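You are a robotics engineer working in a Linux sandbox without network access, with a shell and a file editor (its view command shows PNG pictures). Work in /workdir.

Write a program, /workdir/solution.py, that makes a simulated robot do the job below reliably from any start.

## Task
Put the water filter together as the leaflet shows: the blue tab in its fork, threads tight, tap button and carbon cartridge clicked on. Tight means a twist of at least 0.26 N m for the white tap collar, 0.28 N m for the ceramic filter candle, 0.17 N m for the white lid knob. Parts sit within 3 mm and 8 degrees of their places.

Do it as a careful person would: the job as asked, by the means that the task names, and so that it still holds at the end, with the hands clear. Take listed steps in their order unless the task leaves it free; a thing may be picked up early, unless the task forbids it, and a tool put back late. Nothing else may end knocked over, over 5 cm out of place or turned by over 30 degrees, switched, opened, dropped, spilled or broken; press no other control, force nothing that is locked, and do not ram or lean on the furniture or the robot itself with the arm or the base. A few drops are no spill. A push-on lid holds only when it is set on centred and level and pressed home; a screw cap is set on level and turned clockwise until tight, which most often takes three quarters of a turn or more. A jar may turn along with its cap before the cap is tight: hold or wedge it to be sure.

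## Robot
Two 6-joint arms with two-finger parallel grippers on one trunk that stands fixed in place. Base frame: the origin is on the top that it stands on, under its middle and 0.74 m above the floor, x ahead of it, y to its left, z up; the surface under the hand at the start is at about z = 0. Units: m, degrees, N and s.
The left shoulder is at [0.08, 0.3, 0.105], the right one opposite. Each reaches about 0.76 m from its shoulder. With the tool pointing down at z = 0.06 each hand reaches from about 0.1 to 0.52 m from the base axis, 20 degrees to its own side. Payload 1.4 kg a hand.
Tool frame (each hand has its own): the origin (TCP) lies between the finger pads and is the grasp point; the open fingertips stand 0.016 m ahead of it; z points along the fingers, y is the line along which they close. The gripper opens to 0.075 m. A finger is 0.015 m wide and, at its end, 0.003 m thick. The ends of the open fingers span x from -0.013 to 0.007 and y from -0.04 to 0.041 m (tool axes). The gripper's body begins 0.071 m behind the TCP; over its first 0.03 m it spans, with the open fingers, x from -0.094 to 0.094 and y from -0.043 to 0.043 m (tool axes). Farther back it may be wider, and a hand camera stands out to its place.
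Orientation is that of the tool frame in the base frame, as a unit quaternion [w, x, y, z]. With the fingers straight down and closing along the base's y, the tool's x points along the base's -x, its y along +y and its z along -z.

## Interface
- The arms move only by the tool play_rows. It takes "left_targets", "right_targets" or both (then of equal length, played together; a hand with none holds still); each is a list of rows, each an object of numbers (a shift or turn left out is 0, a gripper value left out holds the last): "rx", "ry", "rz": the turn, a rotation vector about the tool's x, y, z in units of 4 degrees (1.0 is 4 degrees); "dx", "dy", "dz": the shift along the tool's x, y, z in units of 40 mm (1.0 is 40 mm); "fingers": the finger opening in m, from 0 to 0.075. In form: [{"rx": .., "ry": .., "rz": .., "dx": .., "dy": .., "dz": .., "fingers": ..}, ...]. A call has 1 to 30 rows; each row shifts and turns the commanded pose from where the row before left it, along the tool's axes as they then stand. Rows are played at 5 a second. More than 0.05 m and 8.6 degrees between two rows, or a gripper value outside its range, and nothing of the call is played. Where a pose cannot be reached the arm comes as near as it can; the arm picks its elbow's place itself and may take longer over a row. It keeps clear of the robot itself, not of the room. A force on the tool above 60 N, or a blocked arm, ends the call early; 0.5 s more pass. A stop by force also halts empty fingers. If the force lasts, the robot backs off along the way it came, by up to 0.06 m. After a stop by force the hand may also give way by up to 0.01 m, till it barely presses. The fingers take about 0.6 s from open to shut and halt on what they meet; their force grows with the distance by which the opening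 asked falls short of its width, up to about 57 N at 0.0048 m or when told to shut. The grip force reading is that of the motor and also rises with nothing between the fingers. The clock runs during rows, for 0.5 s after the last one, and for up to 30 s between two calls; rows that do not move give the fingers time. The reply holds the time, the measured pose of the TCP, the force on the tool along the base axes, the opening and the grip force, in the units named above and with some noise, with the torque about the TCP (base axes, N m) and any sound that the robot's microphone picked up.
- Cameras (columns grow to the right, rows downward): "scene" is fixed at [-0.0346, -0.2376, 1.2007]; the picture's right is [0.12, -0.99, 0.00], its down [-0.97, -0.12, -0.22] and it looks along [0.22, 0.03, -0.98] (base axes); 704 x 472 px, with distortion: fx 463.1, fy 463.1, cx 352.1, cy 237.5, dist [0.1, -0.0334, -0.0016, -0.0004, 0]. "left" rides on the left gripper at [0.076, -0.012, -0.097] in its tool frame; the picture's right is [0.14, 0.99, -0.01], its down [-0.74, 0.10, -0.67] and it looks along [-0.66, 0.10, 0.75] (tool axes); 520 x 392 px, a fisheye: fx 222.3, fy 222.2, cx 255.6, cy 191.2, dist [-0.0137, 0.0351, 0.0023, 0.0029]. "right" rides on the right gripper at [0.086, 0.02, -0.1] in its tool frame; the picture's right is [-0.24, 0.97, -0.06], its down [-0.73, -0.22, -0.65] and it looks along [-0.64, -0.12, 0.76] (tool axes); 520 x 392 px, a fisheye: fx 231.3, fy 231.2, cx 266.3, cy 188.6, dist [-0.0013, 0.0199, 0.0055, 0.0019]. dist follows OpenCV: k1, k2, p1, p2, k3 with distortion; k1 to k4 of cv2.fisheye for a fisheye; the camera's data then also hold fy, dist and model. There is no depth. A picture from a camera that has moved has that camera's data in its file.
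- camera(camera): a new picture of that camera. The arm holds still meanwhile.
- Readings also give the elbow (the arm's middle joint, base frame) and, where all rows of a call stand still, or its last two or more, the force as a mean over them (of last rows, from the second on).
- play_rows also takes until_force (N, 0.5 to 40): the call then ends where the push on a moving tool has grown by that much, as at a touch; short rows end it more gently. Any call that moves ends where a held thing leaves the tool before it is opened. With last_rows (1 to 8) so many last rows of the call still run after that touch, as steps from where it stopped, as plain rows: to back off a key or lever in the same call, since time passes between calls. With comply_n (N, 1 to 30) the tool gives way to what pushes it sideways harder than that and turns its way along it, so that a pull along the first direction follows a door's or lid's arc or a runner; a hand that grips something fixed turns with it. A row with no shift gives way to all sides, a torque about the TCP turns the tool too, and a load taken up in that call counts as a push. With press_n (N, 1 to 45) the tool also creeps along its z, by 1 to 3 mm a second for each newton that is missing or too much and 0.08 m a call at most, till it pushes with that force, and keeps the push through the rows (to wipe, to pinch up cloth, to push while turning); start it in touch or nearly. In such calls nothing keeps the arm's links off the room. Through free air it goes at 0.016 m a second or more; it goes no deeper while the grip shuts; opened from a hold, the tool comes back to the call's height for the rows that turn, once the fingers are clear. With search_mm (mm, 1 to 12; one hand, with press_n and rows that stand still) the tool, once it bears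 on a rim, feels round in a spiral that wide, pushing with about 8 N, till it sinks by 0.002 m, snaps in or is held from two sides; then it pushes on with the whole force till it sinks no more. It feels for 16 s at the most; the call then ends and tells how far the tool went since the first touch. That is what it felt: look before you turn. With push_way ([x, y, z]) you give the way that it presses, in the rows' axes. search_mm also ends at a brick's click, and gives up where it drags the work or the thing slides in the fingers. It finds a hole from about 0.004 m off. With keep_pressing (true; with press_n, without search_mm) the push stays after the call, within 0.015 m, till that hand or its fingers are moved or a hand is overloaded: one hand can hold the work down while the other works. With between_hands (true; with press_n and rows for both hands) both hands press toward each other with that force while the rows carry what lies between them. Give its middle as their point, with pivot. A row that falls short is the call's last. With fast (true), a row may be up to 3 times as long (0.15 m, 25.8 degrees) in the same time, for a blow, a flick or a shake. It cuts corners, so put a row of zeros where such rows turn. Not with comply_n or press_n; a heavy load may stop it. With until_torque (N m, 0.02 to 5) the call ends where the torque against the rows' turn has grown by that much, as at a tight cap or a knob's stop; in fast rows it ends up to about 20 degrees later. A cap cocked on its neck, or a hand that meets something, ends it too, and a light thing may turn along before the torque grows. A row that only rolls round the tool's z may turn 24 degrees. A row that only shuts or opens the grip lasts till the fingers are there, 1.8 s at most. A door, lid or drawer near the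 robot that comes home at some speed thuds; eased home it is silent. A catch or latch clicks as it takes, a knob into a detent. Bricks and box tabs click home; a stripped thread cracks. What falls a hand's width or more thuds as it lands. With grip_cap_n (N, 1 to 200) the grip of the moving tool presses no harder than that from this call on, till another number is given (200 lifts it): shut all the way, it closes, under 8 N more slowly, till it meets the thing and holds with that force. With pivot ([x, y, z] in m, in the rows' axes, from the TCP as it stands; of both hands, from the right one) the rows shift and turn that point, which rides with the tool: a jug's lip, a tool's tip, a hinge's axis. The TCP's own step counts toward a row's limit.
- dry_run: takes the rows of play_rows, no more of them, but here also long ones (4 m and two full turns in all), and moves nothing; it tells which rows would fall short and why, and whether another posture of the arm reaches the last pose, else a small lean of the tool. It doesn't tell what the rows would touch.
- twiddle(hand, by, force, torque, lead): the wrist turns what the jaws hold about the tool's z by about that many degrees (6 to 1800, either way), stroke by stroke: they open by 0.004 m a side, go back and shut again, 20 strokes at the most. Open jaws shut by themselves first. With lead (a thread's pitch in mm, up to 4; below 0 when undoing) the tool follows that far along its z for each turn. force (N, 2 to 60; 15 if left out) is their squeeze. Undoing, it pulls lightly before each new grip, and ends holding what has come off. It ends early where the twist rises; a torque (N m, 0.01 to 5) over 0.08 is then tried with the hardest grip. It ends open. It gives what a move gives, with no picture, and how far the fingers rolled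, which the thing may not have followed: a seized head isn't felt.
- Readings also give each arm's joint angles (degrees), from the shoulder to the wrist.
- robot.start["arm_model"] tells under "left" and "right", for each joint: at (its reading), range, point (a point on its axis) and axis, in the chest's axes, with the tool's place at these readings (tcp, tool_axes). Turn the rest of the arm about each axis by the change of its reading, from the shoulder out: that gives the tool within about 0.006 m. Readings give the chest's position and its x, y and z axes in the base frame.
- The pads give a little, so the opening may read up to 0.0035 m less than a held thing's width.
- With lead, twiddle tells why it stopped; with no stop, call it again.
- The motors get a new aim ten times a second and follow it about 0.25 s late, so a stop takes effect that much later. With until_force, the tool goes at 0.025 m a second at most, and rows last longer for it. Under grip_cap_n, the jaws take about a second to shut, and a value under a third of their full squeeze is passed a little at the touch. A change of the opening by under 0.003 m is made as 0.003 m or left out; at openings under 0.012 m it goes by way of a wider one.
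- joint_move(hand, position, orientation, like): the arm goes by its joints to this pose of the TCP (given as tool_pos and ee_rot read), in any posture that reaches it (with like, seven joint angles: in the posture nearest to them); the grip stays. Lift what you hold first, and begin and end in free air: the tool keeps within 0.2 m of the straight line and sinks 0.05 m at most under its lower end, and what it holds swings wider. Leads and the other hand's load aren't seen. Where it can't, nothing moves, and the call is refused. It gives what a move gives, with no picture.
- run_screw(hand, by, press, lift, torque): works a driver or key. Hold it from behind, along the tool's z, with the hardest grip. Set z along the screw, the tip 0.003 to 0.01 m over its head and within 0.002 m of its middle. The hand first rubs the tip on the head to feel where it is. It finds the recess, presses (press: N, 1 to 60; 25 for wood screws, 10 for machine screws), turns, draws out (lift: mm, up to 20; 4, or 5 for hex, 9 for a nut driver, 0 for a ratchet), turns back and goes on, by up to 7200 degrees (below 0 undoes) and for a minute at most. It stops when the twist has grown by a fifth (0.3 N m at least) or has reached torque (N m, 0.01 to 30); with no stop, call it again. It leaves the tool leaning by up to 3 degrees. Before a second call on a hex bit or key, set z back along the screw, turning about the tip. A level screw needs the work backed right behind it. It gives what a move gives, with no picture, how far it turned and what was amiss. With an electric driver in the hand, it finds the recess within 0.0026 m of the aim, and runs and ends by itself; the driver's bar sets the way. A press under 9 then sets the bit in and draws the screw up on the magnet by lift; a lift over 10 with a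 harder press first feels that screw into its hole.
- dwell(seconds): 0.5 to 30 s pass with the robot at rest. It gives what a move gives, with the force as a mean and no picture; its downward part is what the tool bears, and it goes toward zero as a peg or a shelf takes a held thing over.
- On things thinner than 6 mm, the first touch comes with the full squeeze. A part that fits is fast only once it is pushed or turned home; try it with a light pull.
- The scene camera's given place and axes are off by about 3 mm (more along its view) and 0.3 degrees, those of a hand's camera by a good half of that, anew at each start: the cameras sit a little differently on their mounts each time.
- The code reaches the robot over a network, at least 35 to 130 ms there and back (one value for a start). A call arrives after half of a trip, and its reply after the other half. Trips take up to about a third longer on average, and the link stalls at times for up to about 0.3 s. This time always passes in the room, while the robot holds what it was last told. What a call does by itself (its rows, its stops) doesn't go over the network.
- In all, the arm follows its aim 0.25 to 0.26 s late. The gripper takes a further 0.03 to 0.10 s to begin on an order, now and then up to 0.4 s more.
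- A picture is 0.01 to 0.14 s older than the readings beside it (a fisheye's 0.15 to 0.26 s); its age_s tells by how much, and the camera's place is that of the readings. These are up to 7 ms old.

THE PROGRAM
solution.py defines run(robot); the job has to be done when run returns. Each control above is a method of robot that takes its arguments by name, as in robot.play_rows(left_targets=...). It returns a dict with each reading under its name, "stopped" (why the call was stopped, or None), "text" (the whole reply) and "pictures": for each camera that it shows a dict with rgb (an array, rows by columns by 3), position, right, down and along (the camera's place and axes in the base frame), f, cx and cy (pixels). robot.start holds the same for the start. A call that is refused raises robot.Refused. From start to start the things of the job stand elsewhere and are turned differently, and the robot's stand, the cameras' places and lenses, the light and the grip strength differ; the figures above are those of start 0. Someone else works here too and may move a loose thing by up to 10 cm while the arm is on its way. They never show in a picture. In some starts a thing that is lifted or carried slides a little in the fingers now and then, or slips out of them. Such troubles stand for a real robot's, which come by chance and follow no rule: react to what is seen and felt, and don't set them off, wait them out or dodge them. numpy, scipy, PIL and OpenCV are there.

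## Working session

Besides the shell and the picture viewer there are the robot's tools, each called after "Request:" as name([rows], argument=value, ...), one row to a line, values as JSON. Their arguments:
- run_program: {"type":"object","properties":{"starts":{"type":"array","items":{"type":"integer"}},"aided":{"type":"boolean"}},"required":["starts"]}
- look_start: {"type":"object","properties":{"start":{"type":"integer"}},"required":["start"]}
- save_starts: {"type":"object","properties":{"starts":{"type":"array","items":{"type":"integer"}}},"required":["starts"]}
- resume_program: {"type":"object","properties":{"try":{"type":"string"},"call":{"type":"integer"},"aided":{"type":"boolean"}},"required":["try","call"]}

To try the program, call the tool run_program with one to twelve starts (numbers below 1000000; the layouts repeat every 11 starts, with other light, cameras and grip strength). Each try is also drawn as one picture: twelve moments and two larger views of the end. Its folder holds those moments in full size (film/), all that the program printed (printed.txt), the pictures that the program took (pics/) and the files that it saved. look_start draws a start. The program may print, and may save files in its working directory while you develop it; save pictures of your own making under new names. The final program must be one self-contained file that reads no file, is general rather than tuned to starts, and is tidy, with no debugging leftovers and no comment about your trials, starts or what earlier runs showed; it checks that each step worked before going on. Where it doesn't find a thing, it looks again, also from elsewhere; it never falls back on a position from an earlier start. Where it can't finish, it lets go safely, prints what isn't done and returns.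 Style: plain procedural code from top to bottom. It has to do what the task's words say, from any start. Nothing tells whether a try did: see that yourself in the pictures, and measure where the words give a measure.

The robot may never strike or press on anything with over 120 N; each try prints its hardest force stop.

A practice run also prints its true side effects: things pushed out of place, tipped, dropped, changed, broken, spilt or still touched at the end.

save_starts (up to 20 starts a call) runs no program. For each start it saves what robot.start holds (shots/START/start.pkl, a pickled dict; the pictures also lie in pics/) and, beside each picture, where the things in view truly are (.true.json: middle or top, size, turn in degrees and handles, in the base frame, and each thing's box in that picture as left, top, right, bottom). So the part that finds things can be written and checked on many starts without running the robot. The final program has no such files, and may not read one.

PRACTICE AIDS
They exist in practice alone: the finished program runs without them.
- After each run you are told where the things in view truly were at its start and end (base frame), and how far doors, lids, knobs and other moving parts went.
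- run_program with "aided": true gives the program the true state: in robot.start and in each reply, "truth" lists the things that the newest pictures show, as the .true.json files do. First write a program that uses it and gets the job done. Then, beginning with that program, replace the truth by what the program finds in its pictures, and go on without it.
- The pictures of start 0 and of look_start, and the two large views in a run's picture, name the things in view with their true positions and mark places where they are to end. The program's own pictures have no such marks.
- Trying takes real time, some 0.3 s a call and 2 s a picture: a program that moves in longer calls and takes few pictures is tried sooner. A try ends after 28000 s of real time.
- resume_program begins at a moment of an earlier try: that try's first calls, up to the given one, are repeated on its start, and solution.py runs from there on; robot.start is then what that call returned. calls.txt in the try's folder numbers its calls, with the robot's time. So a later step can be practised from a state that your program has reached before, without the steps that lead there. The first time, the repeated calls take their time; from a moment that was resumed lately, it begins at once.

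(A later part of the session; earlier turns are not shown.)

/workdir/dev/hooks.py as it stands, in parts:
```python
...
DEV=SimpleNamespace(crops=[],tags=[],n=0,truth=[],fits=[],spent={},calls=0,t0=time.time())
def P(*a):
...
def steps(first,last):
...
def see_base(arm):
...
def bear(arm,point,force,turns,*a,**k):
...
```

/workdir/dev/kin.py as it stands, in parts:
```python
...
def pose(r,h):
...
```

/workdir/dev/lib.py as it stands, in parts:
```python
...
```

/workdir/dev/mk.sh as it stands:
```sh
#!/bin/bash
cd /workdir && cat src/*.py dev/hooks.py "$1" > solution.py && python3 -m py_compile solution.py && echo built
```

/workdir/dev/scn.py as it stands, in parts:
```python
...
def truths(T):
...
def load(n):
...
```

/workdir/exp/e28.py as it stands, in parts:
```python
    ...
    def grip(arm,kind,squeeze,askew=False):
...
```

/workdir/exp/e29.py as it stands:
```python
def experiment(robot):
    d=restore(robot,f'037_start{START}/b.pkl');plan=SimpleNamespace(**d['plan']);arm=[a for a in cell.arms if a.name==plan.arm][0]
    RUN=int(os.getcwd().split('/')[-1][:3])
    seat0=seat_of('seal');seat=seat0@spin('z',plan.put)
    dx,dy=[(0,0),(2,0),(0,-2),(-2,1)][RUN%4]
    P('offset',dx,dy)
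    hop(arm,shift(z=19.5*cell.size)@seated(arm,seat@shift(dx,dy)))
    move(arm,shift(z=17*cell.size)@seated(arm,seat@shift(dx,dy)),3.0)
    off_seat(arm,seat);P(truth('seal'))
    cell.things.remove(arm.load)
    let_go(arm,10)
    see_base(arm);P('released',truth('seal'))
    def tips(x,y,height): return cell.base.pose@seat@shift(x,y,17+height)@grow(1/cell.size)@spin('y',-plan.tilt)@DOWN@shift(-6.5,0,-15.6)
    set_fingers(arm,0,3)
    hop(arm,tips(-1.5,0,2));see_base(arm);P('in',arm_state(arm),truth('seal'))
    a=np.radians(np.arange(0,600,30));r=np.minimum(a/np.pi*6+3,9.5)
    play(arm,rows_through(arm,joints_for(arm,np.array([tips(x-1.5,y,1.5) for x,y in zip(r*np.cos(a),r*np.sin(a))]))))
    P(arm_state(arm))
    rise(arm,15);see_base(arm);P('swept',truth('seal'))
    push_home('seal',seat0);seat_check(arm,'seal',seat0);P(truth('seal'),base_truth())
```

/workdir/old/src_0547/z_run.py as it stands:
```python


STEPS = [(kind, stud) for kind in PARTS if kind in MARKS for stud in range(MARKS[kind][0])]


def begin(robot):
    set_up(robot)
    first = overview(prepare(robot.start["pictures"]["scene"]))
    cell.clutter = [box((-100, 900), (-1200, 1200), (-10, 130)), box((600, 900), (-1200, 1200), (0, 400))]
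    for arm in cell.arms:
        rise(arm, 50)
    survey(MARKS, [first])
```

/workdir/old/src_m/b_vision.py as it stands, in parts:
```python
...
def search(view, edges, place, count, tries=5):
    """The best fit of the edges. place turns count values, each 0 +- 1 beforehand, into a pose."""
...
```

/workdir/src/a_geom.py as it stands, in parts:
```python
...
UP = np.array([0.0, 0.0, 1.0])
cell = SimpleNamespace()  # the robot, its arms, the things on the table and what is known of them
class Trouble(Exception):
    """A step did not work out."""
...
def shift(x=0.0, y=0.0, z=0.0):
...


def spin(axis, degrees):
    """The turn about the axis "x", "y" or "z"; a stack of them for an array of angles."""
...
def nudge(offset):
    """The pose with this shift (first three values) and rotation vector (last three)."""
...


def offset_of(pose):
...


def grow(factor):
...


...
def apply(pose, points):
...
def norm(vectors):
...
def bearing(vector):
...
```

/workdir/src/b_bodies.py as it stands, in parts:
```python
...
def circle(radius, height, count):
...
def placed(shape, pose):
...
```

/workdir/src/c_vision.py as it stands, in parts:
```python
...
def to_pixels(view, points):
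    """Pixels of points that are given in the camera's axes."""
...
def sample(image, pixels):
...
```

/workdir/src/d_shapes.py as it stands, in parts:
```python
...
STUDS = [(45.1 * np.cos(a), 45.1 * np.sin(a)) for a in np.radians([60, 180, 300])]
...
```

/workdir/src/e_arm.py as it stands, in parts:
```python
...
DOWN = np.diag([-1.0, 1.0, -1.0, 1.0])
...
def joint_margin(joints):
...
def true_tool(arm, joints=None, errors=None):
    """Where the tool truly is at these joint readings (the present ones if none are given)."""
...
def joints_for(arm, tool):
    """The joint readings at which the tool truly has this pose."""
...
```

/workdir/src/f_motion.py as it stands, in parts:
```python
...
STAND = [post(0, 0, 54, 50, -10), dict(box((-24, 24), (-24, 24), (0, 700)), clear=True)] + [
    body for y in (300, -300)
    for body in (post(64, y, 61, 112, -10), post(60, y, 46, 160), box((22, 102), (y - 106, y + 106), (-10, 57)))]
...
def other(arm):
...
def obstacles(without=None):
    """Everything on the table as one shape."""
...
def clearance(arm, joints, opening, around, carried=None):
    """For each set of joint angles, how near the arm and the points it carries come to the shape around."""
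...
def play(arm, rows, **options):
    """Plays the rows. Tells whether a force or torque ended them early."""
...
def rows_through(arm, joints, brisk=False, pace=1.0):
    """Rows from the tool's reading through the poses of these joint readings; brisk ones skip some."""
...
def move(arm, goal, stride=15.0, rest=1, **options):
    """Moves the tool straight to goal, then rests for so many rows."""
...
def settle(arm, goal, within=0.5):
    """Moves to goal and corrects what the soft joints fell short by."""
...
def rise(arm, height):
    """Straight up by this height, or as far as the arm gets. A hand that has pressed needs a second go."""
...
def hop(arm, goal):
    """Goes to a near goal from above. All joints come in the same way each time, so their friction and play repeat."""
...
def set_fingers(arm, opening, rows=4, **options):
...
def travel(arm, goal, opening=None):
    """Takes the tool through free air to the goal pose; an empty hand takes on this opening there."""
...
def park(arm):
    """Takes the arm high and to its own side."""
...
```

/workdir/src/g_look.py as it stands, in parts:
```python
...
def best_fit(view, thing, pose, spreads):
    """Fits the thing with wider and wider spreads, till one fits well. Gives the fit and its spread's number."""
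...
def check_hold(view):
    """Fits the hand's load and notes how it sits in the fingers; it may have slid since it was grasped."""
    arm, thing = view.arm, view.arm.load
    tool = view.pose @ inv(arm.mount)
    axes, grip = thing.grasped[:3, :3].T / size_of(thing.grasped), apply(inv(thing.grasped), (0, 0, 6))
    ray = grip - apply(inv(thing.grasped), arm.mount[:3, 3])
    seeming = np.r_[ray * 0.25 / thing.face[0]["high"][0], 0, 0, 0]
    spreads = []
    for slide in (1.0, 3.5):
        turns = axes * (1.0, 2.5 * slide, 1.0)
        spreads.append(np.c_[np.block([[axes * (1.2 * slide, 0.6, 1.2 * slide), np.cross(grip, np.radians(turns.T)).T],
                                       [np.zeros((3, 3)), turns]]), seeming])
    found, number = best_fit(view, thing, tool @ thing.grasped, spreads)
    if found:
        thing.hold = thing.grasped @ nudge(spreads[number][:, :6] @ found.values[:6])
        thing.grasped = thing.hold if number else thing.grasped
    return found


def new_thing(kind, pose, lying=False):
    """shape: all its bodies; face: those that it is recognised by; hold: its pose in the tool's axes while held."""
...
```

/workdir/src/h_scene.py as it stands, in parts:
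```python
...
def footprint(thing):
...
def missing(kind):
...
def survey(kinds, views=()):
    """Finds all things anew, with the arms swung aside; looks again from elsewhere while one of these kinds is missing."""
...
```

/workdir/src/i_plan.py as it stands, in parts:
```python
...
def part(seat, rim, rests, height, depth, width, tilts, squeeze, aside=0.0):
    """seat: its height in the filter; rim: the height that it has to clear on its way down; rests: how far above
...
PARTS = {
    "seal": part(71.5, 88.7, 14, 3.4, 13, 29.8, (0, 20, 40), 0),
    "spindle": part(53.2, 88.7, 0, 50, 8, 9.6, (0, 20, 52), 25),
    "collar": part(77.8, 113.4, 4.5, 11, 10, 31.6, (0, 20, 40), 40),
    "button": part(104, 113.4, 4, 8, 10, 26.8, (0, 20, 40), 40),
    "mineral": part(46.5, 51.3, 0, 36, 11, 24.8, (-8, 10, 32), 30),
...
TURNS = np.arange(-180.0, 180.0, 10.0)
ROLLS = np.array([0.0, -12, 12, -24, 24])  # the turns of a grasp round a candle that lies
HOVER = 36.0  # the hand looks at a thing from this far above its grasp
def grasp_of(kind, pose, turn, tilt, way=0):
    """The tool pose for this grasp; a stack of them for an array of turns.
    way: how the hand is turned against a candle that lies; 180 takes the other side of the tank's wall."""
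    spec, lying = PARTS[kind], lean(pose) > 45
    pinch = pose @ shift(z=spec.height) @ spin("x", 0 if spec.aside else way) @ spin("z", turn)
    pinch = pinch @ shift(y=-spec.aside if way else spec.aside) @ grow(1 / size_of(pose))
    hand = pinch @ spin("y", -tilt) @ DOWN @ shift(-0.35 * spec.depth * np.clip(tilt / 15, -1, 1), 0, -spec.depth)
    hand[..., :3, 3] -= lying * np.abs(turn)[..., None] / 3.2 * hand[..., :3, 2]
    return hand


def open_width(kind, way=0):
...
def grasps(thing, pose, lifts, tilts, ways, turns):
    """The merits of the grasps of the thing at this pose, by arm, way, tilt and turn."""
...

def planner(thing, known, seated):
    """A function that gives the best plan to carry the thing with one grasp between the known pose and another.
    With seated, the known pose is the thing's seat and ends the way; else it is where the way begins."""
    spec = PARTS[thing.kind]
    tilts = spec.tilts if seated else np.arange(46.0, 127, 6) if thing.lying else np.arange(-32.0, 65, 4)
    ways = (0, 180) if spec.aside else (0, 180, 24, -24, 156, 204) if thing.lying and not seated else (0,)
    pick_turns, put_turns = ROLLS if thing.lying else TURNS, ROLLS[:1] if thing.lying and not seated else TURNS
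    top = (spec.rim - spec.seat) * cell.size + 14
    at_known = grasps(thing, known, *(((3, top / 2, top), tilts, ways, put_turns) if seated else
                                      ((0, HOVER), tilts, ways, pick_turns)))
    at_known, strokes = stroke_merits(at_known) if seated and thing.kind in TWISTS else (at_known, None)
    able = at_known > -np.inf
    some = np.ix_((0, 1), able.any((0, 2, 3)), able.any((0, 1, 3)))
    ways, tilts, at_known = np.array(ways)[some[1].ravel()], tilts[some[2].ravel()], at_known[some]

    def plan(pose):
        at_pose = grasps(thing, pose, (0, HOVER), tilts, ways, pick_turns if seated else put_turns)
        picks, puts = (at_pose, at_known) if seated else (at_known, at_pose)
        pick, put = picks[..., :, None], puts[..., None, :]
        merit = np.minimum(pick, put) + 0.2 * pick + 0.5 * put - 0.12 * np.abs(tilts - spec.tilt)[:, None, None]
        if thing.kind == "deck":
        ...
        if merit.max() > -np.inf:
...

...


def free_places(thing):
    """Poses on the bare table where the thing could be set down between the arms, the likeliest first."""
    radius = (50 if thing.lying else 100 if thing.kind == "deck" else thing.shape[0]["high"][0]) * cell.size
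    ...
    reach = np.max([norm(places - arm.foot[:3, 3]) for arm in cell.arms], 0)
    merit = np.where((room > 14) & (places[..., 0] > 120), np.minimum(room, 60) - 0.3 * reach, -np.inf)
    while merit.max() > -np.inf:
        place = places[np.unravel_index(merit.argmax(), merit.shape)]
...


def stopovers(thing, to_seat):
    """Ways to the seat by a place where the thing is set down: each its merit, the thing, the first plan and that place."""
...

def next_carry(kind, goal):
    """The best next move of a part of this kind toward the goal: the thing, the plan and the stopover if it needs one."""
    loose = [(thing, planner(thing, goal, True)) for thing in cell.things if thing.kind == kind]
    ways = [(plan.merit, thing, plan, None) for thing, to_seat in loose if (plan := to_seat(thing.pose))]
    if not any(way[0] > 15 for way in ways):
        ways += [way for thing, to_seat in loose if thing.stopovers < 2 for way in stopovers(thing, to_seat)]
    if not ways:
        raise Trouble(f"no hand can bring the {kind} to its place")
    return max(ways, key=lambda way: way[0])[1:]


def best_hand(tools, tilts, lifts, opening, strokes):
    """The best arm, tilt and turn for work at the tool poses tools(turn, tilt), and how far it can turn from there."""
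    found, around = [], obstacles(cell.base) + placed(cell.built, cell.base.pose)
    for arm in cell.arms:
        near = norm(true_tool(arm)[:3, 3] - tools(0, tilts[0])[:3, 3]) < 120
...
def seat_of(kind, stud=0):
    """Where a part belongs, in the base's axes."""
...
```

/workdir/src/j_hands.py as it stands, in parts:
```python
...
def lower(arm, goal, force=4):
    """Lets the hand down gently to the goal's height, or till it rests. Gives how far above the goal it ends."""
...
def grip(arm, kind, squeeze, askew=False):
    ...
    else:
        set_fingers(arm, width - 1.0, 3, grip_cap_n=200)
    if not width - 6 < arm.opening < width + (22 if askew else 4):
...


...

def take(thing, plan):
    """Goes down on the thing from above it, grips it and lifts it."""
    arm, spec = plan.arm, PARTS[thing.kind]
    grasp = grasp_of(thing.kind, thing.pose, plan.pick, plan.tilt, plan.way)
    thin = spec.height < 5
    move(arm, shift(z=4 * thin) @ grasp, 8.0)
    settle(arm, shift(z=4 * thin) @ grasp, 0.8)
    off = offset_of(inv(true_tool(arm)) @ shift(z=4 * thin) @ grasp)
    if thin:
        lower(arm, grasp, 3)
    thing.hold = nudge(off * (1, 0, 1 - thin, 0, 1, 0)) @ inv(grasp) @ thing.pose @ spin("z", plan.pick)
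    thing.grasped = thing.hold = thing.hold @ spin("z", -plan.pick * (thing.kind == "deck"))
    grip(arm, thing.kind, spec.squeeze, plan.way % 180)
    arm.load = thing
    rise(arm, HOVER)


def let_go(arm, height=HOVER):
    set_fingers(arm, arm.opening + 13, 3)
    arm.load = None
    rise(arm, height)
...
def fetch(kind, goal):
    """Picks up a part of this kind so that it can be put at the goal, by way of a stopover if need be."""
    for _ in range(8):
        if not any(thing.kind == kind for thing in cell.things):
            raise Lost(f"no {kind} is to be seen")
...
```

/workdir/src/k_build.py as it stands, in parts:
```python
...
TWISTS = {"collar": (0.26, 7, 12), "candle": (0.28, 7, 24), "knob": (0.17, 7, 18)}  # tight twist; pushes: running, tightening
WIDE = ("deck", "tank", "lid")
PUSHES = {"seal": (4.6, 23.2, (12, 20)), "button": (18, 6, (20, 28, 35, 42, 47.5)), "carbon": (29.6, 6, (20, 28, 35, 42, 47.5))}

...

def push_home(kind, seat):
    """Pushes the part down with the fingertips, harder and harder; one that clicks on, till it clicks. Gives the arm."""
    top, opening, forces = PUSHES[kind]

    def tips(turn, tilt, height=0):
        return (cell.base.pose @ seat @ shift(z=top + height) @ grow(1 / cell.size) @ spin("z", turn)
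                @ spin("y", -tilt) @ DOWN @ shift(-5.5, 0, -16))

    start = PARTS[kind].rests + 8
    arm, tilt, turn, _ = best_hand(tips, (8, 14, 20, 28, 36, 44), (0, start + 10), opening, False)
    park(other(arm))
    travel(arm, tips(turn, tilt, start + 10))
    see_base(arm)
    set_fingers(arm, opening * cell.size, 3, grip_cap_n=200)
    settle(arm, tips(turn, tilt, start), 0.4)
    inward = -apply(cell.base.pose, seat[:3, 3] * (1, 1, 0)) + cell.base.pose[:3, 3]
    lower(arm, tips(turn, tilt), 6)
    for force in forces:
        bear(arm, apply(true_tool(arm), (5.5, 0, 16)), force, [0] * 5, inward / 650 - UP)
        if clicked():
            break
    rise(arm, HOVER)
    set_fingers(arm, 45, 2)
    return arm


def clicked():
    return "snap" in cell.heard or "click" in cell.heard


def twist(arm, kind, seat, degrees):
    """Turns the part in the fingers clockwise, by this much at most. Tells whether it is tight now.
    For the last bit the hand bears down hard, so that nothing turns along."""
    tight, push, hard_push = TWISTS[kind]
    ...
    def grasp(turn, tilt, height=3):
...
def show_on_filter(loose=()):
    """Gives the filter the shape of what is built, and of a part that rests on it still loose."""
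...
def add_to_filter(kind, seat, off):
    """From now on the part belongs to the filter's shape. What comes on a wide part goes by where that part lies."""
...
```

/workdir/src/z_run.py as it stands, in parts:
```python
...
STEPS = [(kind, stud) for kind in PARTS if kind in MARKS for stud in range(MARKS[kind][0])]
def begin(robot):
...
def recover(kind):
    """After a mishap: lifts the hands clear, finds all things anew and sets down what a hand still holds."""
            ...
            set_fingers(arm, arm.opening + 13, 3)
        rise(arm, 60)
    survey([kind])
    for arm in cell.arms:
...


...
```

```bash
cd /workdir && cat > dev/plan.py <<'E'
exec(open('/workdir/dev/scn.py').read());exec(open('/workdir/src/z_run.py').read())
def setup(n):
    S=load(n);vars(cell).update(pickle.load(open(f'/tmp/cell{n}.pkl','rb')));s,T=truths(S['truth'])
    for k,q in T:
        if missing(k) and k!='candle' and all(norm(q[:2,3]-t.pose[:2,3])>25 for t in cell.things): cell.things.append(new_thing(k,shift(z=-q[2,3])@q@grow(cell.size/s)))
    cell.studs = sorted(STUDS, key=lambda stud: -sum(norm(apply(cell.base.pose, (*stud, 0)) - arm.foot[:3, 3]) for arm in cell.arms))
def tag(p): return f'{p.arm.name[0]}{p.merit:.0f}t{p.tilt:.0f}'+(f'/{p.stroke:.0f}' if p.stroke else '')
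if __name__=='__main__':
  for n in map(int,sys.argv[1:]):
    setup(n);out=[];t0=time.time()
    for kind,stud in STEPS:
        seat=seat_of(kind,stud);loose=[t for t in cell.things if t.kind==kind];o='none'
        if loose:
            o=''
            try:
                while True:
                    t,p,stop=next_carry(kind,cell.base.pose@seat);o+=tag(p)
                    if stop is None: break
                    o+=f'({t.pose[0,3]:.0f},{t.pose[1,3]:.0f})>';t.pose=stop;t.stopovers+=1
            except Trouble: t=loose[0];o+='FAIL'+str([t.pose[:2,3].round().tolist() for t in loose])
            cell.things.remove(t)
        if kind in TWISTS:
            name = "candle's top" if kind == "candle" else kind
            try:
                a,tilt,turn,stroke=best_hand(lambda turn,tilt:grasp_of(name,cell.base.pose@seat@shift(z=3),turn,tilt),PARTS[name].tilts,(0,20),PARTS[name].width*cell.size+14,True);o+=f'+{a.name[0]}t{tilt:.0f}/{stroke:.0f}'
            except Trouble: o+='+FAIL'
        add_to_filter(kind,seat,np.zeros(6));out.append(kind[:3]+':'+o)
    print(n,cell.base.pose[:2,3].round(),f'{time.time()-t0:.0f}s',' '.join(out),flush=True)
E
export OMP_NUM_THREADS=1 OPENBLAS_NUM_THREADS=1; (python3 dev/plan.py 0 1 2 3 4 5 > /tmp/o1 & python3 dev/plan.py 6 7 8 9 10 >/tmp/o2; wait); cat /tmp/o1 /tmp/o2
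```

```text
0 [ 433. -184.] 5s sea:r30t20 spi:r32t20 col:r29t40/100+rt40/120 but:l23t40 min:r27t32 car:r34t16 dec:r34t28 was:r21t24 was:r20t20 was:r20t28 can:r31t62/110+rt56/110 can:r28t112(306,-462)>l27t74/80+rt56/110 can:none+rt60/110 sle:r28t40 sle:r33t48 sle:r33t40 tan:r34t56 lid:l35t40(434,296)>r34t40 kno:r23t48/60+rt60/90
1 [399. -79.] 14s sea:r28t20 spi:l31t20 col:l23t-8(120,214)>r27t32/110+rt40/110 but:l34t20 min:r34t12 car:l32t24 dec:l34t32 was:r21t24 was:r21t24 was:r20t24 can:r33t62/120+rt64/120 can:r17t66/70+rt64/120 can:r23t112(519,-168)>r29t74/110+rt56/110 sle:r32t40 sle:r33t40 sle:l16t36(535,0)>r34t44 tan:r34t56 lid:r34t40 kno:r24t48/70+rt56/90
2 [391.  64.] 16s sea:r26t32 spi:l30t20 col:l25t-20(96,417)>l26t40/120+lt40/120 but:l32t20 min:l33t16 car:l34t12 dec:r33t28 was:l20t24 was:l20t24 was:r20t24 can:r31t66/120+rt64/120 can:r29t94(413,-291)>l31t66/120+lt52/110 can:r9t112(596,-17)>r31t66/120+lt52/110 sle:r32t52 sle:l34t44 sle:r33t44 tan:l34t56 lid:l35t40 kno:l29t8(163,377)>l28t48/80+lt60/100
3 [439. -33.] 8s sea:r14t-32(142,-316)>r29t20 spi:r31t20 col:l21t40/80+rt40/120 but:l30t-8(159,354)>l34t20 min:r33t24 car:l32t24 dec:l33t32 was:r20t28 was:l20t24 was:r15t20 can:r29t62/110+rt60/110 can:r20t70/50+rt56/110 can:r22t86/60+rt64/120 sle:r22t48 sle:l34t44 sle:l33t52 tan:r34t56 lid:r34t44 kno:l16t52/30+rt60/100
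4 [374. 135.] 6s sea:l28t20 spi:l31t20 col:l21t36/120+lt36/120 but:l32t20 min:l32t8 car:l32t32 dec:l32t28 was:l20t24 was:l20t24 was:r20t32 can:l24t66/120+lt56/110 can:r17t66/40+lt48/100 can:l17t112(475,196)>r32t66/110+lt60/110 sle:l33t40 sle:l34t44 sle:r34t48 tan:l35t56 lid:l35t40 kno:l26t48/70+lt56/90
5 [382. 241.] 9s sea:r23t40 spi:l29t20 col:l22t24/40+lt28/60 but:l32t20 min:l33t4 car:l34t12 dec:l25t52 was:l20t24 was:l20t24 was:l20t24 can:l16t78/30+lt48/110 can:l28t106(547,104)>r27t70/80+lt48/110 can:l18t124(523,206)>l26t78/80+lt40/90 sle:l33t44 sle:l32t40 sle:r23t60 tan:l33t56 lid:l35t40 kno:l27t44/70+lt56/90
6 [366.   6.] 11s sea:r28t20 spi:l31t20 col:l22t40/80+rt32/120 but:r34t20 min:l33t20 car:l22t-8 dec:l33t28 was:r21t24 was:l21t24 was:r20t24 can:r22t112(538,-15)>r32t66/120+rt68/120 can:l21t118(134,-224)>l31t66/120+rt68/120 can:l-0t88(520,105)>l22t62/50+rt56/110 sle:r29t60 sle:l34t44 sle:r33t44 tan:l34t56 lid:r35t40 kno:none+lt56/90
7 [391. 197.] 4s sea:l29t20 spi:l21t12 col:l19t36/120+lt32/120 but:l23t0 min:l33t8 car:l34t8 dec:l34t28 was:l21t24 was:l20t24 was:r18t44 can:l33t62/120+lt48/100 can:r28t66/80+lt64/120 can:l18t82/40+lt52/100 sle:l33t44 sle:l33t40 sle:l34t44 tan:l34t56 lid:FAIL[[685.0, 566.0]] kno:l23t48/60+lt60/90
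8 [379.  36.] 10s sea:r27t20 spi:l29t20 col:l25t40/120+lt40/120 but:l31t16 min:l34t16 car:l34t12 dec:r34t28 was:r20t24 was:r20t28 was:l17t44 can:r31t66/110+rt52/110 can:l28t88(110,-107)>l30t66/120+lt60/120 can:r20t86/80+lt60/120 sle:r33t44 sle:l34t44 sle:r34t44 tan:l34t56 lid:l35t40 kno:l21t44/70+rt60/100
9 [329. 235.] 14s sea:l28t20 spi:l30t20 col:l12t36/30+lt36/30 but:l29t24 min:l34t8 car:l34t8 dec:l33t28 was:l20t24 was:l20t24 was:l20t24 can:l21t58/100+lt56/100 can:r19t74/90+lt48/100 can:r22t86/90+lt56/90 sle:l33t44 sle:l29t36 sle:r33t60 tan:l34t56 lid:l35t40 kno:l24t48/60+lt60/80
10 [360. 248.] 8s sea:l21t0 spi:l31t20 col:l21t20/120+lt20/120 but:l34t20 min:l34t8 car:l33t8 dec:l34t28 was:l20t24 was:l20t24 was:l20t24 can:l28t62/120+lt48/100 can:l21t74/60+lt56/100 can:r30t66/90+lt48/90 sle:l33t40 sle:l32t44 sle:l25t12(146,378)>l34t44 tan:l34t56 lid:l23t52 kno:l28t-12(75,434)>l25t48/60+lt52/80
```

```bash
cd /workdir && cat > dev/diag.py <<'E'
exec(open('/workdir/dev/plan.py').read().split("if __name__")[0])
def at(n,kind):
    setup(n)
    for k,stud in STEPS:
        if k==kind: break
        loose=[t for t in cell.things if t.kind==k]
        if loose: cell.things.remove(loose[0])
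        add_to_filter(k,seat_of(k,stud),np.zeros(6))
def diag(t,tilts,turns,ways=(0,),top=4):
    o=[];pose=t.pose
    groups={'clut0':cell.clutter[:1],'clut1':cell.clutter[1:],'stand':STAND,'table':[],**{x.kind+str(x.number):placed(x.shape,x.pose) for x in cell.things if x is not t}}
    for arm in cell.arms:
      for way in ways:
        for tilt in tilts:
            tools=grasp_of(t.kind,pose,turns,tilt,way);J=np.array([joints_for(arm,shift(z=l)@tools) for l in (0,HOVER)]);m=joint_margin(J).min(0)
            ok=m>-8
            if not ok.any(): continue
            g=np.full(len(m),-99.);g[ok]=clearance(arm,J[:,ok].reshape(-1,6),open_width(t.kind),obstacles(t)).reshape(2,-1).min(0)
            i=np.minimum(m,g).argmax();o.append((min(m[i],g[i]),arm,way,tilt,turns[i],m[i],g[i],J[:,i]))
    for _,arm,way,tilt,turn,m,g,J in sorted(o,key=lambda x:-x[0])[:top]:
        c={k:round(clearance(arm,J,open_width(t.kind),v).min(),1) for k,v in groups.items()}
        print('  ',arm.name,way,tilt,turn,f'm{m:.0f} g{g:.1f}',J[0].round(),{k:float(v) for k,v in c.items() if v<c['table'] or k=='table'})
if __name__=='__main__':
  for n,kind,xy in((7,'lid',(685,566)),(3,'seal',(135,-320)),(6,'candle',(520,106)),(2,'candle',(596,-17))):
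    at(n,kind);t=min([t for t in cell.things if t.kind==kind],key=lambda t:norm(t.pose[:2,3]-xy));print(n,kind,t.pose[:2,3],bearing(t.pose[:3,2]))
    if t.lying: diag(t,np.arange(38,143,4),np.arange(-24,25,6.),(0,180,24,-24,156,204))
    else: diag(t,np.arange(-48,69,4),TURNS)
E
python3 dev/diag.py; python3 - <<'E'
import cv2,numpy as np
ims=[cv2.imread(f'/tmp/clut{n}.png') for n in (3,6,2,7)]
cv2.imwrite('/tmp/m.jpg',np.vstack([np.hstack(ims[:2]),np.hstack(ims[2:])]))
E
```

```text
7 lid [684.64 565.73] 0.0
   left 0 52 20.0 m-3 g5.1 [-24.  65.  39.  25.  87.  -2.] {'table': 5.1}
   left 0 56 10.0 m13 g-4.8 [-26.  61.  48.  16.  77.  -9.] {'table': -4.8}
   left 0 60 30.0 m27 g-14.8 [-21.  57.  60.   4.  97.   4.] {'table': -14.8}
   left 0 64 50.0 m23 g-24.6 [-17.  60.  55.   5. 120.  16.] {'table': -24.6}
3 seal [ 142.04 -316.36] 0.0
   right 0 -36 -20.0 m11 g8.2 [-17.  14. 134.  68.  88.   3.] {'stand': 8.2, 'table': 11.3}
   right 0 -40 0.0 m10 g4.0 [ -4.  18. 132.  69.  93.  -3.] {'table': 4.0}
   right 0 -32 -30.0 m12 g2.2 [-23.   9. 137.  66.  86.   6.] {'stand': 2.2, 'table': 11.3}
   right 0 -28 -40.0 m14 g-1.6 [-28.   3. 140.  64.  84.  10.] {'clut0': 9.8, 'stand': -1.6, 'table': 11.2}
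6 candle [519.83 105.29] -113.07584066753434
   left 156 90 0.0 m3 g4.6 [ 24.  52.  52.  75.  90. 115.] {'table': 17.1, 'base3': 8.5, 'tank4': 4.6}
   left 156 94 -6.0 m0 g0.7 [ 27.  47.  61.  69.  96. 118.] {'table': 15.6, 'base3': 0.7, 'tank4': 11.2}
   left 180 102 -6.0 m9 g-0.2 [ 28.  51.  54.  71. 102.  95.] {'table': 15.0, 'base3': -0.2, 'tank4': 6.4}
   left 156 86 -6.0 m3 g-0.6 [ 24.  43.  69.  61.  89. 115.] {'table': 15.6, 'base3': 5.0, 'tank4': -0.6}
2 candle [595.51 -17.34] 165.289554065611
   right 156 114 24.0 m21 g6.8 [25. 52. 56. 41. 76. 25.] {'table': 10.4, 'base3': 6.8}
   right 24 102 -24.0 m6 g8.8 [  29.   50.   57.   54.   70. -112.] {'table': 11.2, 'base3': 8.8}
   right 156 110 24.0 m4 g6.0 [24. 58. 45. 51. 74. 23.] {'clut1': 6.0, 'table': 10.7, 'base3': 9.7}
   right 24 106 -24.0 m4 g11.0 [  28.   53.   53.   59.   66. -114.] {'table': 11.0}
```

View /tmp/m.jpg

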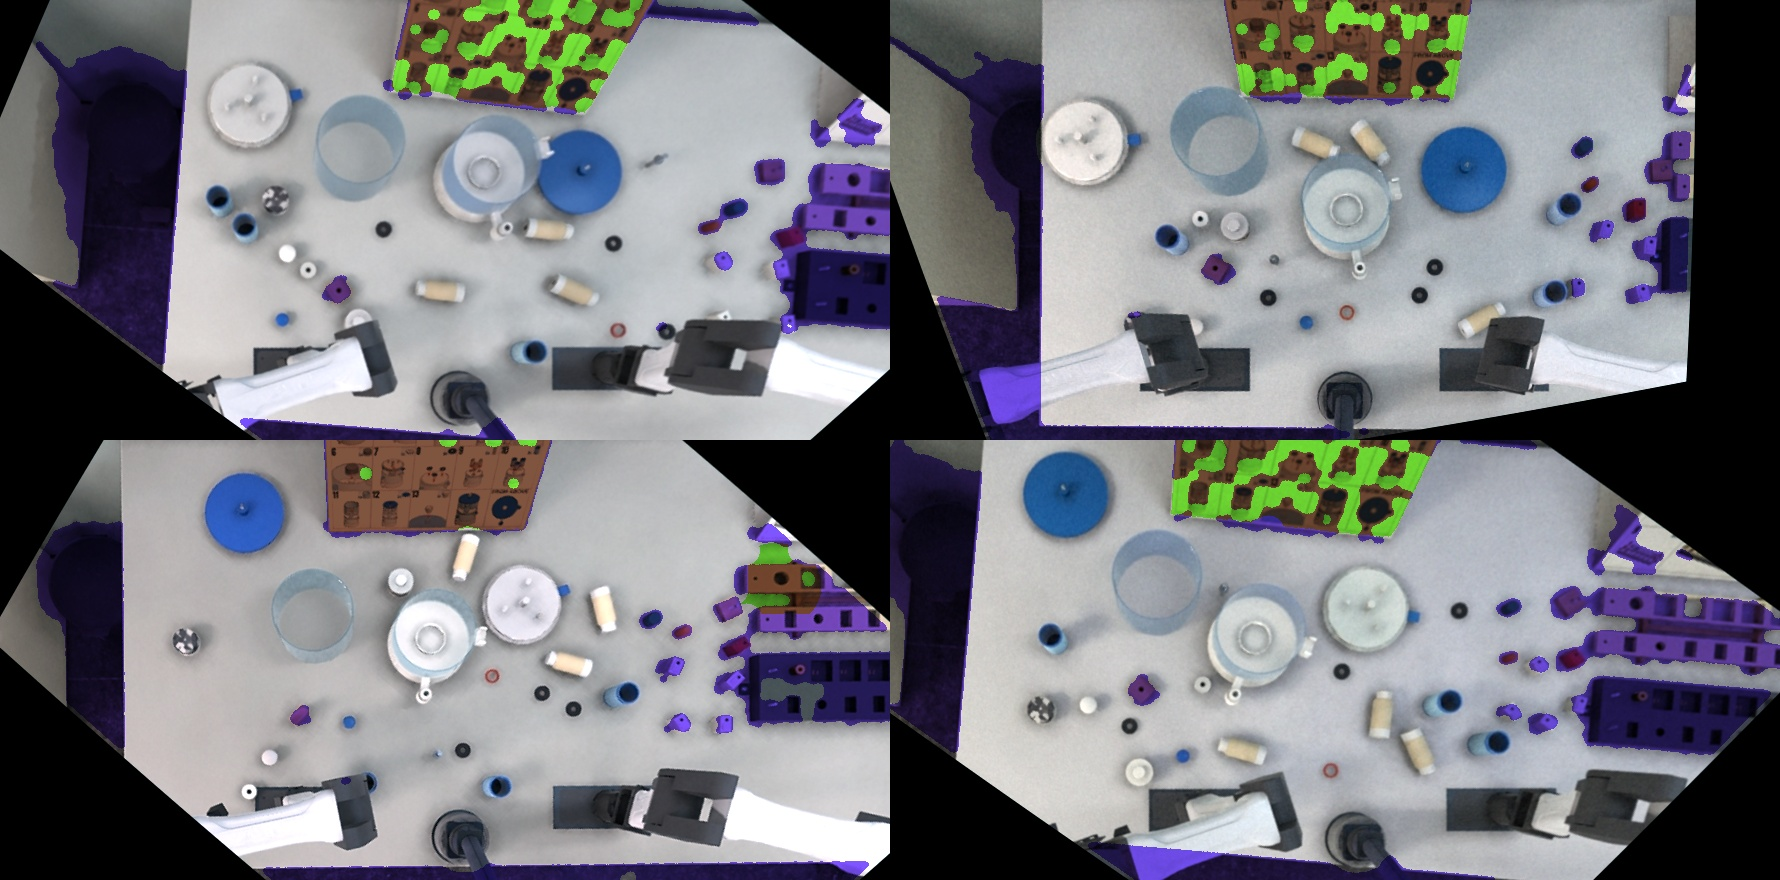

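```bash
cd /workdir && mkdir -p old/v5 && cp src/* old/v5/ && cat > dev/ed.py <<'E'
import glob
def sub(a,b,count=1):
    hits=[f for f in sorted(glob.glob('/workdir/src/*.py'))+['/workdir/dev/hooks.py'] if a in open(f).read()]
    assert hits,('NOT FOUND',a)
    assert sum(open(f).read().count(a) for f in hits)==count,('COUNT',a,hits)
    for f in hits:
        s=open(f).read();open(f,'w').write(s.replace(a,b))
def func(name,text):
    import re
    for f in sorted(glob.glob('/workdir/src/*.py')):
        s=open(f).read();m=re.search(r'^def '+name+r'\(.*?(?=\n\n\n\S|\n?\Z)',s,re.S|re.M)
        if m:
            new=s[:m.start()]+text.strip('\n')+s[m.end():] if text.strip() else s[:m.start()].rstrip('\n')+s[m.end():]
            open(f,'w').write(new);return
    assert 0,('NO FUNC',name)
E
cat > /tmp/e.py <<'E'
exec(open('/workdir/dev/ed.py').read())
sub('"seal": part(71.5, 88.7, 14,','"seal": part(71.5, 88.7, 17,')
sub('set_fingers(arm, width - 1.0, 3, grip_cap_n=200)','set_fingers(arm, width - 4, 4, grip_cap_n=200)')
func('take','''
def take(thing, plan):
    """Goes down on the thing from above it, grips it and lifts it. For a thin thing, the fingers feel for the table."""
    arm, spec = plan.arm, PARTS[thing.kind]
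    aim = grasp = grasp_of(thing.kind, thing.pose, plan.pick, plan.tilt, plan.way)
    if spec.height < 5:
        move(arm, shift(z=4) @ grasp, 8.0)
        aim = shift(z=lower(arm, shift(z=-6) @ grasp, 3) - 6) @ grasp
        if norm((true_tool(arm) - aim)[:3, 3]) > 1.2:
            hop(arm, aim)
    else:
        move(arm, grasp, 8.0)
        settle(arm, grasp, 0.8)
    off = offset_of(inv(true_tool(arm)) @ aim)
    thing.hold = nudge(off * (1, 0, 1, 0, 1, 0)) @ inv(grasp) @ thing.pose @ spin("z", plan.pick)
    thing.grasped = thing.hold = thing.hold @ spin("z", -plan.pick * (thing.kind == "deck"))
    grip(arm, thing.kind, spec.squeeze, plan.way % 180)
    arm.load = thing
    rise(arm, HOVER)
''')
sub('''    found, number = best_fit(view, thing, tool @ thing.grasped, spreads)
    if found:
''','''    found, number = best_fit(view, thing, tool @ thing.grasped, spreads)
    if found and thing.kind == "seal":  # it is too soft to be felt in the grip, so its colour has to show
        ring = to_pixels(view, apply(inv(view.pose) @ found.pose, circle(12.8, 4.6, 24)))
        red, green, blue = np.median(sample(view.rgb, ring[None])[0], 0)
        found = found if red > 1.4 * max(green, blue) else None
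    if found:
''')
sub('"seal": (4.6, 23.2, (12, 20))','"seal": (4.6, 24.2, (12, 20))')
func('push_home','''
def push_home(kind, seat):
    """Pushes the part down with the fingertips, harder and harder; one that clicks on, till it clicks. Gives the arm.
    The seal is first swept off the top of the tap's neck from within, as a tyre is mounted."""
    top, opening, forces = PUSHES[kind]

    def tips(turn, tilt, height=0, x=0, y=0):
        return (cell.base.pose @ seat @ spin("z", turn) @ shift(x, y, top + height) @ grow(1 / cell.size)
                @ spin("y", -tilt) @ DOWN @ shift(-5.5, 0, -16))

    start = PARTS[kind].rests + 6
    arm, tilt, turn, _ = best_hand(tips, (8, 14, 20, 28, 36, 44), (0, start + 12), opening + 3, False)
    park(other(arm))
    travel(arm, tips(turn, tilt, start + 12))
    see_base(arm)
    if kind == "seal":
        set_fingers(arm, 0, 3, grip_cap_n=200)
        spiral = np.tile(circle(1, 0, 12)[:, :2], (2, 1)) * np.minimum(np.arange(24.0), 9.5)[:, None]
        settle(arm, tips(turn, tilt, 14))
        play(arm, rows_through(arm, joints_for(arm, np.array([tips(turn, tilt, 13.7, x, y) for x, y in spiral]))))
        rise(arm, 9)
    set_fingers(arm, opening * cell.size, 3, grip_cap_n=200)
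    settle(arm, tips(turn, tilt, start), 0.4)
    inward = -apply(cell.base.pose, seat[:3, 3] * (1, 1, 0)) + cell.base.pose[:3, 3]
    lower(arm, tips(turn, tilt), 6)
    for force in forces:
        bear(arm, apply(true_tool(arm), (5.5, 0, 16)), force, [0] * 5, inward / 650 - UP)
        if clicked():
            break
    rise(arm, HOVER)
    set_fingers(arm, 45, 2)
    return arm
''')
sub("np.arange(-32.0, 65, 4)","np.r_[-40.0:48:4, 48:65:2]")
sub('''    pinch = pose @ shift(z=spec.height) @''','''    height = spec.height + np.clip(tilt - 48, 0, 7) * (kind in ("deck", "lid"))  # keeps the camera off the table
    pinch = pose @ shift(z=height) @''')
func('next_carry','''
def next_carry(kind, goal):
    """The best next move of a part of this kind toward the goal: the thing, the plan and the stopover if it needs one.
    Parts that need a stopover go first, while the filter is still low."""
    ways = []
    for thing in [thing for thing in cell.things if thing.kind == kind]:
        to_seat = planner(thing, goal, True)
        options = [(plan.merit, thing, plan, None) for plan in [to_seat(thing.pose)] if plan]
        if thing.stopovers < 2 and not (options and options[0][0] > 15):
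            options += stopovers(thing, to_seat)
        ways += sorted(options, key=lambda way: way[0])[-1:]
    if not ways:
        raise Trouble(f"no hand can bring the {kind} to its place")
    return max(ways, key=lambda way: way[0] + 100 * (way[3] is not None))[1:]
''')
E
python3 /tmp/e.py; export OMP_NUM_THREADS=1 OPENBLAS_NUM_THREADS=1; (python3 dev/plan.py 2 3 5 > /tmp/o1 & python3 dev/plan.py 6 7 4 >/tmp/o2; wait); cat /tmp/o1 /tmp/o2
```

```text
2 [391.  64.] 16s sea:r26t32 spi:l30t20 col:l25t-20(96,417)>l26t40/120+lt40/120 but:l32t20 min:l33t16 car:l34t12 dec:r33t28 was:l20t24 was:l20t24 was:r20t24 can:r29t94(413,-291)>r9t112(596,-17)>l34t66/120+rt64/120 can:l31t66/120+lt52/110 can:r31t74/110+lt52/110 sle:r32t52 sle:l34t44 sle:r33t44 tan:l34t56 lid:l35t40 kno:l29t8(163,377)>l28t48/80+lt60/100
3 [439. -33.] 40s sea:r20t-36(142,-316)>r29t20 spi:r31t20 col:l21t40/80+rt40/120 but:l30t-8(159,354)>l34t20 min:r33t24 car:l32t24 dec:l33t32 was:r22t-12(132,-417)>r20t28 was:l20t24 was:r20t24 can:l31t76(211,1)>l32t66/110+rt60/110 can:r28t66/90+rt56/110 can:r25t74/120+rt64/120 sle:l34t44(386,475)>l34t44(335,425)>r23t48 sle:l34t44 sle:l33t52 tan:r34t56 lid:r34t44 kno:l16t52/30+rt60/100
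5 [382. 241.] 11s sea:r23t40 spi:l29t20 col:l22t24/40+lt28/60 but:l32t20 min:l33t4 car:l34t12 dec:l29t52 was:l20t24 was:l20t24 was:l20t24 can:l27t106(547,104)>l16t124(523,206)>l32t66/110+lt48/110 can:r30t88(218,-103)>r26t70/80+lt48/110 can:l28t62/90+lt40/90 sle:l33t44 sle:l32t40 sle:r23t60 tan:l33t56 lid:l35t40 kno:l27t44/70+lt56/90
6 [366.   6.] 12s sea:r28t20 spi:l31t20 col:l22t40/80+rt32/120 but:r34t20 min:l33t20 car:l22t-8 dec:l33t28 was:r21t24 was:l21t24 was:r20t24 can:r22t112(538,-15)>l21t118(134,-224)>l-2t88(520,105)>l22t82(340,157)>l32t62/120+rt68/120 can:l31t62/120+rt68/120 can:r32t66/120+rt56/110 sle:r29t60 sle:l34t44 sle:r33t44 tan:l34t56 lid:r35t40 kno:none+lt56/90
7 [391. 197.] 14s sea:l29t20 spi:l21t12 col:l19t36/120+lt32/120 but:l23t0 min:l33t8 car:l34t8 dec:l34t28 was:r32t24(456,-218)>l21t24 was:l21t24 was:l20t24 can:r29t100(215,-113)>l33t62/120+lt48/100 can:r28t66/80+lt64/120 can:l29t62/110+lt52/100 sle:l33t44 sle:l33t40 sle:l34t44 tan:l34t56 lid:l20t56 kno:l23t48/60+lt60/90
4 [374. 135.] 7s sea:l28t20 spi:l31t20 col:l21t36/120+lt36/120 but:l32t20 min:l32t8 car:l32t32 dec:l32t28 was:l20t24 was:l20t24 was:r20t32 can:l15t124(475,196)>r26t62/100+lt56/110 can:l24t66/120+lt48/100 can:r27t74/120+lt60/110 sle:l33t40 sle:r34t44(631,-156)>l34t44 sle:l34t44 tan:l35t56 lid:l35t40 kno:l26t48/70+lt56/90
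```

```bash
cd /workdir && cat > /tmp/d.py <<'E'
exec(open('/workdir/dev/diag.py').read().split("if __name__=")[0])
for n,kind,xy in((6,'candle',(520,106)),(2,'candle',(596,-17)),(5,'candle',(523,206)),(4,'candle',(475,196))):
    at(n,kind);t=min([t for t in cell.things if t.kind==kind],key=lambda t:norm(t.pose[:2,3]-xy));print(n,kind,t.pose[:2,3],bearing(t.pose[:3,2]))
    cell.things=[x for x in cell.things if x is t or x is cell.base]
    diag(t,np.arange(38,143,4),np.arange(-24,25,6.),(0,180),2)
    diag(t,np.arange(38,143,4),np.arange(-24,25,6.),(24,-24,156,204),2)
E
python3 /tmp/d.py
```

```text
6 candle [519.83 105.29] -113.07584066753434
   left 180 78 -6.0 m14 g13.1 [20. 51. 57. 66. 78. 87.] {'clut0': 13.1, 'table': 14.9, 'base3': 13.4}
   left 180 70 -12.0 m26 g12.8 [17. 47. 69. 55. 69. 84.] {'clut0': 12.8, 'table': 13.3}
   left -24 134 -12.0 m14 g13.2 [ 18.  54.  53.  66.  45. -63.] {'table': 13.2}
   left 156 58 12.0 m11 g12.7 [ 14.  53.  62.  67.  56. 107.] {'table': 12.7}
2 candle [595.51 -17.34] 165.289554065611
   left 180 130 -6.0 m39 g-13.2 [33. 45. 73. 23. 97. 18.] {'table': 13.3, 'base3': -13.2}
   left 180 126 18.0 m8 g-15.6 [ 40.  58.  47.  46. 118.  11.] {'table': 10.9, 'base3': -15.6}
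   right 156 114 24.0 m21 g6.8 [25. 52. 56. 41. 76. 25.] {'table': 10.4, 'base3': 6.8}
   right 24 102 -24.0 m6 g8.8 [  29.   50.   57.   54.   70. -112.] {'table': 11.2, 'base3': 8.8}
5 candle [523.22 206.08] 4.809114874636882
   left 0 114 18.0 m13 g5.1 [ 17.  54.  51.  58. 114.  14.] {'clut1': 8.0, 'table': 11.0, 'base3': 5.1}
   left 0 118 24.0 m21 g4.3 [ 19.  51.  57.  52. 121.  13.] {'table': 9.9, 'base3': 4.3}
   left -24 130 0.0 m49 g14.2 [ 16.  38.  82.  29. 117.  37.] {'table': 14.2}
   left -24 126 0.0 m43 g14.1 [ 15.  40.  77.  35. 114.  38.] {'table': 14.1}
4 candle [475.46 195.8 ] -2.0175144155641145
   left 0 98 -24.0 m15 g-0.2 [ 4. 52. 55. 64. 67.  5.] {'clut1': 10.4, 'table': 12.2, 'base3': -0.2}
   left 0 94 -24.0 m-1 g4.0 [ 4. 59. 42. 74. 66.  4.] {'clut1': 4.0, 'table': 12.5, 'base3': 7.3}
   left 24 114 -12.0 m35 g13.1 [  7.  40.  75.  45.  72. -13.] {'table': 13.1}
   left 24 110 -12.0 m27 g12.4 [  8.  44.  67.  53.  73. -14.] {'clut1': 12.4, 'table': 13.2}
```

```bash
cd /workdir && cat > /tmp/e.py <<'E'
exec(open('/workdir/dev/ed.py').read())
sub('''def planner(thing, known, seated):''','''def choices(thing, seated=False):
    """The tilts, ways and turns with which the thing may be picked up; fewer if it is to be seated with that grasp."""
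    spec = PARTS[thing.kind]
    tilts = spec.tilts if seated else np.arange(46.0, 135, 6) if thing.lying else np.r_[-40.0:48:4, 48:65:2]
    ways = (0, 180) if spec.aside else (0, 180, 24, -24, 156, 204) if thing.lying and not seated else (0,)
    return tilts, ways, ROLLS if thing.lying else TURNS


def planner(thing, known, seated):''')
sub('''    spec = PARTS[thing.kind]
    tilts = spec.tilts if seated else np.arange(46.0, 127, 6) if thing.lying else np.r_[-40.0:48:4, 48:65:2]
    ways = (0, 180) if spec.aside else (0, 180, 24, -24, 156, 204) if thing.lying and not seated else (0,)
    pick_turns, put_turns = ROLLS if thing.lying else TURNS, ROLLS[:1] if thing.lying and not seated else TURNS
''','''    spec, (tilts, ways, pick_turns) = PARTS[thing.kind], choices(thing, seated)
    put_turns = ROLLS[:1] if thing.lying and not seated else TURNS
''')
sub('''def free_places(thing):
    """Poses on the bare table where the thing could be set down between the arms, the likeliest first."""''','''def free_places(thing, away_from=()):
    """Poses on the bare table where the thing could be set down: between the arms, or away from these things."""''')
sub('''    merit = np.where((room > 14) & (places[..., 0] > 120), np.minimum(room, 60) - 0.3 * reach, -np.inf)
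''','''    reach = -np.min([norm(places - it.pose[:3, 3]) for it in away_from], 0).clip(0, 400) if away_from else reach
    merit = np.where((room > 14) & (places[..., 0] > 120), np.minimum(room, 60) - 0.3 * reach, -np.inf)
''')
sub('''def next_carry(kind, goal):''','''def clearing(thing):
    """The move of a neighbour that is in the way of the hand: that neighbour, the plan and its new place; or None."""
    def ease():
        return max(grasps(thing, thing.pose, (0, HOVER), *choices(thing)).max(), 0)

    hindered, others = ease(), [it for it in cell.things if it is not thing and it is not cell.base and not it.stopovers]
    for neighbour in sorted(others, key=lambda it: norm(footprint(it)[0] - footprint(thing)[0]) - footprint(it)[1])[:4]:
        cell.things.remove(neighbour)
        helps = ease() > hindered + 4
        cell.things.append(neighbour)
        from_here = helps and planner(neighbour, neighbour.pose, False)
        for pose in free_places(neighbour, (thing, cell.base)) if helps else ():
            if (plan := from_here(pose)) and plan.merit > 20:
                return neighbour, plan, pose


def next_carry(kind, goal):''')
func('next_carry','''
def next_carry(kind, goal):
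    """The best next move to get a part of this kind to the goal: a thing, the plan and the stopover if there is one.
    Parts that are hard to get at are fetched out first, while the filter is still low."""
    ways = []
    for thing in [thing for thing in cell.things if thing.kind == kind]:
        to_seat = planner(thing, goal, True)
        options = [(plan.merit, thing, plan, None) for plan in [to_seat(thing.pose)] if plan]
        if thing.stopovers < 3 and not (options and options[0][0] > 15):
            options += stopovers(thing, to_seat)
        if all(way[2].merit < 8 for way in options) and (way := clearing(thing)):
            return way
        ways += sorted(options, key=lambda way: way[0])[-1:]
    if not ways:
        raise Trouble(f"no hand can bring the {kind} to its place")
    return max(ways, key=lambda way: way[0] + 100 * (way[3] is not None and way[2].merit < 18))[1:]
''')
E
python3 /tmp/e.py; export OMP_NUM_THREADS=1 OPENBLAS_NUM_THREADS=1; (python3 dev/plan.py 2 3 5 > /tmp/o1 & python3 dev/plan.py 6 7 4 >/tmp/o2; wait); cat /tmp/o1 /tmp/o2
```

```text
2 [391.  64.] 14s sea:r26t32 spi:l30t20 col:l25t-20(96,417)>l26t40/120+lt40/120 but:l32t20 min:l33t16 car:l34t12 dec:r33t28 was:l20t24 was:l20t24 was:r20t24 can:r9t112(596,-17)>l32t66/120+rt64/120 can:r22t66/50+lt52/110 can:r25t86/100+lt52/110 sle:r32t52 sle:l34t44 sle:r33t44 tan:l34t56 lid:l35t40 kno:l29t8(163,377)>l28t48/80+lt60/100
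3 [439. -33.] 36s sea:r20t-36(142,-316)>r29t20 spi:r31t20 col:l21t40/80+rt40/120 but:l30t-8(159,354)>l34t20 min:r33t24 car:l32t24 dec:l33t32 was:r20t28 was:l20t24 was:r15t20 can:r29t62/110+rt60/110 can:r20t70/50+rt56/110 can:r22t86/60+rt64/120 sle:r22t48 sle:l34t44 sle:l33t52 tan:r34t56 lid:r34t44 kno:l16t52/30+rt60/100
5 [382. 241.] 11s sea:r23t40 spi:l29t20 col:l22t24/40+lt28/60 but:l32t20 min:l33t4 car:l34t12 dec:l29t52 was:l20t24 was:l20t24 was:l20t24 can:l16t124(523,206)>l32t62/120+lt48/110 can:r29t82(218,-103)>r27t70/80+lt48/110 can:l28t106(547,104)>r28t70/80+lt40/90 sle:l33t44 sle:l32t40 sle:r23t60 tan:l33t56 lid:l35t40 kno:l27t44/70+lt56/90
6 [366.   6.] 14s sea:r28t20 spi:l31t20 col:l22t40/80+rt32/120 but:r34t20 min:l33t20 car:l22t-8 dec:l33t28 was:r21t24 was:l21t24 was:r20t24 can:r34t64(488,241)>l28t70(520,105)>l32t62/120+rt68/120 can:l21t118(134,-224)>l33t66/120+rt68/120 can:r21t124(538,-15)>l22t62/50+rt56/110 sle:r29t60 sle:l34t44 sle:r33t44 tan:r34t56 lid:r35t40 kno:none+lt56/90
7 [391. 197.] 20s sea:l29t20 spi:l21t12 col:l19t36/120+lt32/120 but:l23t0 min:l33t8 car:l34t8 dec:l34t28 was:l21t24 was:l20t24 was:r18t44 can:l33t62/120+lt48/100 can:r28t66/80+lt64/120 can:l18t82/40+lt52/100 sle:l33t44 sle:l33t40 sle:l34t44 tan:l34t56 lid:l20t56 kno:l23t48/60+lt60/90
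4 [374. 135.] 6s sea:l28t20 spi:l31t20 col:l21t36/120+lt36/120 but:l32t20 min:l32t8 car:l32t32 dec:l32t28 was:l20t24 was:l20t24 was:r20t32 can:l15t124(475,196)>r26t62/100+lt56/110 can:l24t66/120+lt48/100 can:r27t74/120+lt60/110 sle:l33t40 sle:l34t44 sle:r34t48 tan:l35t56 lid:l35t40 kno:l26t48/70+lt56/90
```

```bash
cd /workdir && cat > /tmp/e.py <<'E'
exec(open('/workdir/dev/ed.py').read())
sub('''        rise(arm, 60)
    survey([kind])''','''        rise(arm, 130 if arm.load else 60)
    survey([kind])''')
sub('''    for _ in range(8):
        if not any(thing.kind == kind''','''    for _ in range(12):
        if not any(thing.kind == kind''')
E
python3 /tmp/e.py; cat > exp/full.py <<'E'
def experiment(robot):
    import traceback
    begin(robot);failed=[]
    for i,(kind,stud) in enumerate(STEPS):
        if kind in('collar','button') and 'spindle' in failed or kind=='button' and 'collar' in failed or kind=='carbon' and 'mineral' in failed: continue
        try: steps(i,i+1)
        except Exception as e:
            failed.append(kind);P('FAILED',kind,repr(e))
            if not isinstance(e,Trouble): traceback.print_exc(file=sys.stdout)
            if kind in WIDE or len(failed)>3: break
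            if any(a.load for a in cell.arms): recover(kind)
            else:
                for a in cell.arms: set_fingers(a,60);rise(a,50)
            show_on_filter()
    P('END failed',failed)
    for arm in cell.arms: park(arm)
ATTEMPTS=3;DEV.more=False
E
dev/mk.sh exp/full.py
```

```text
built
```

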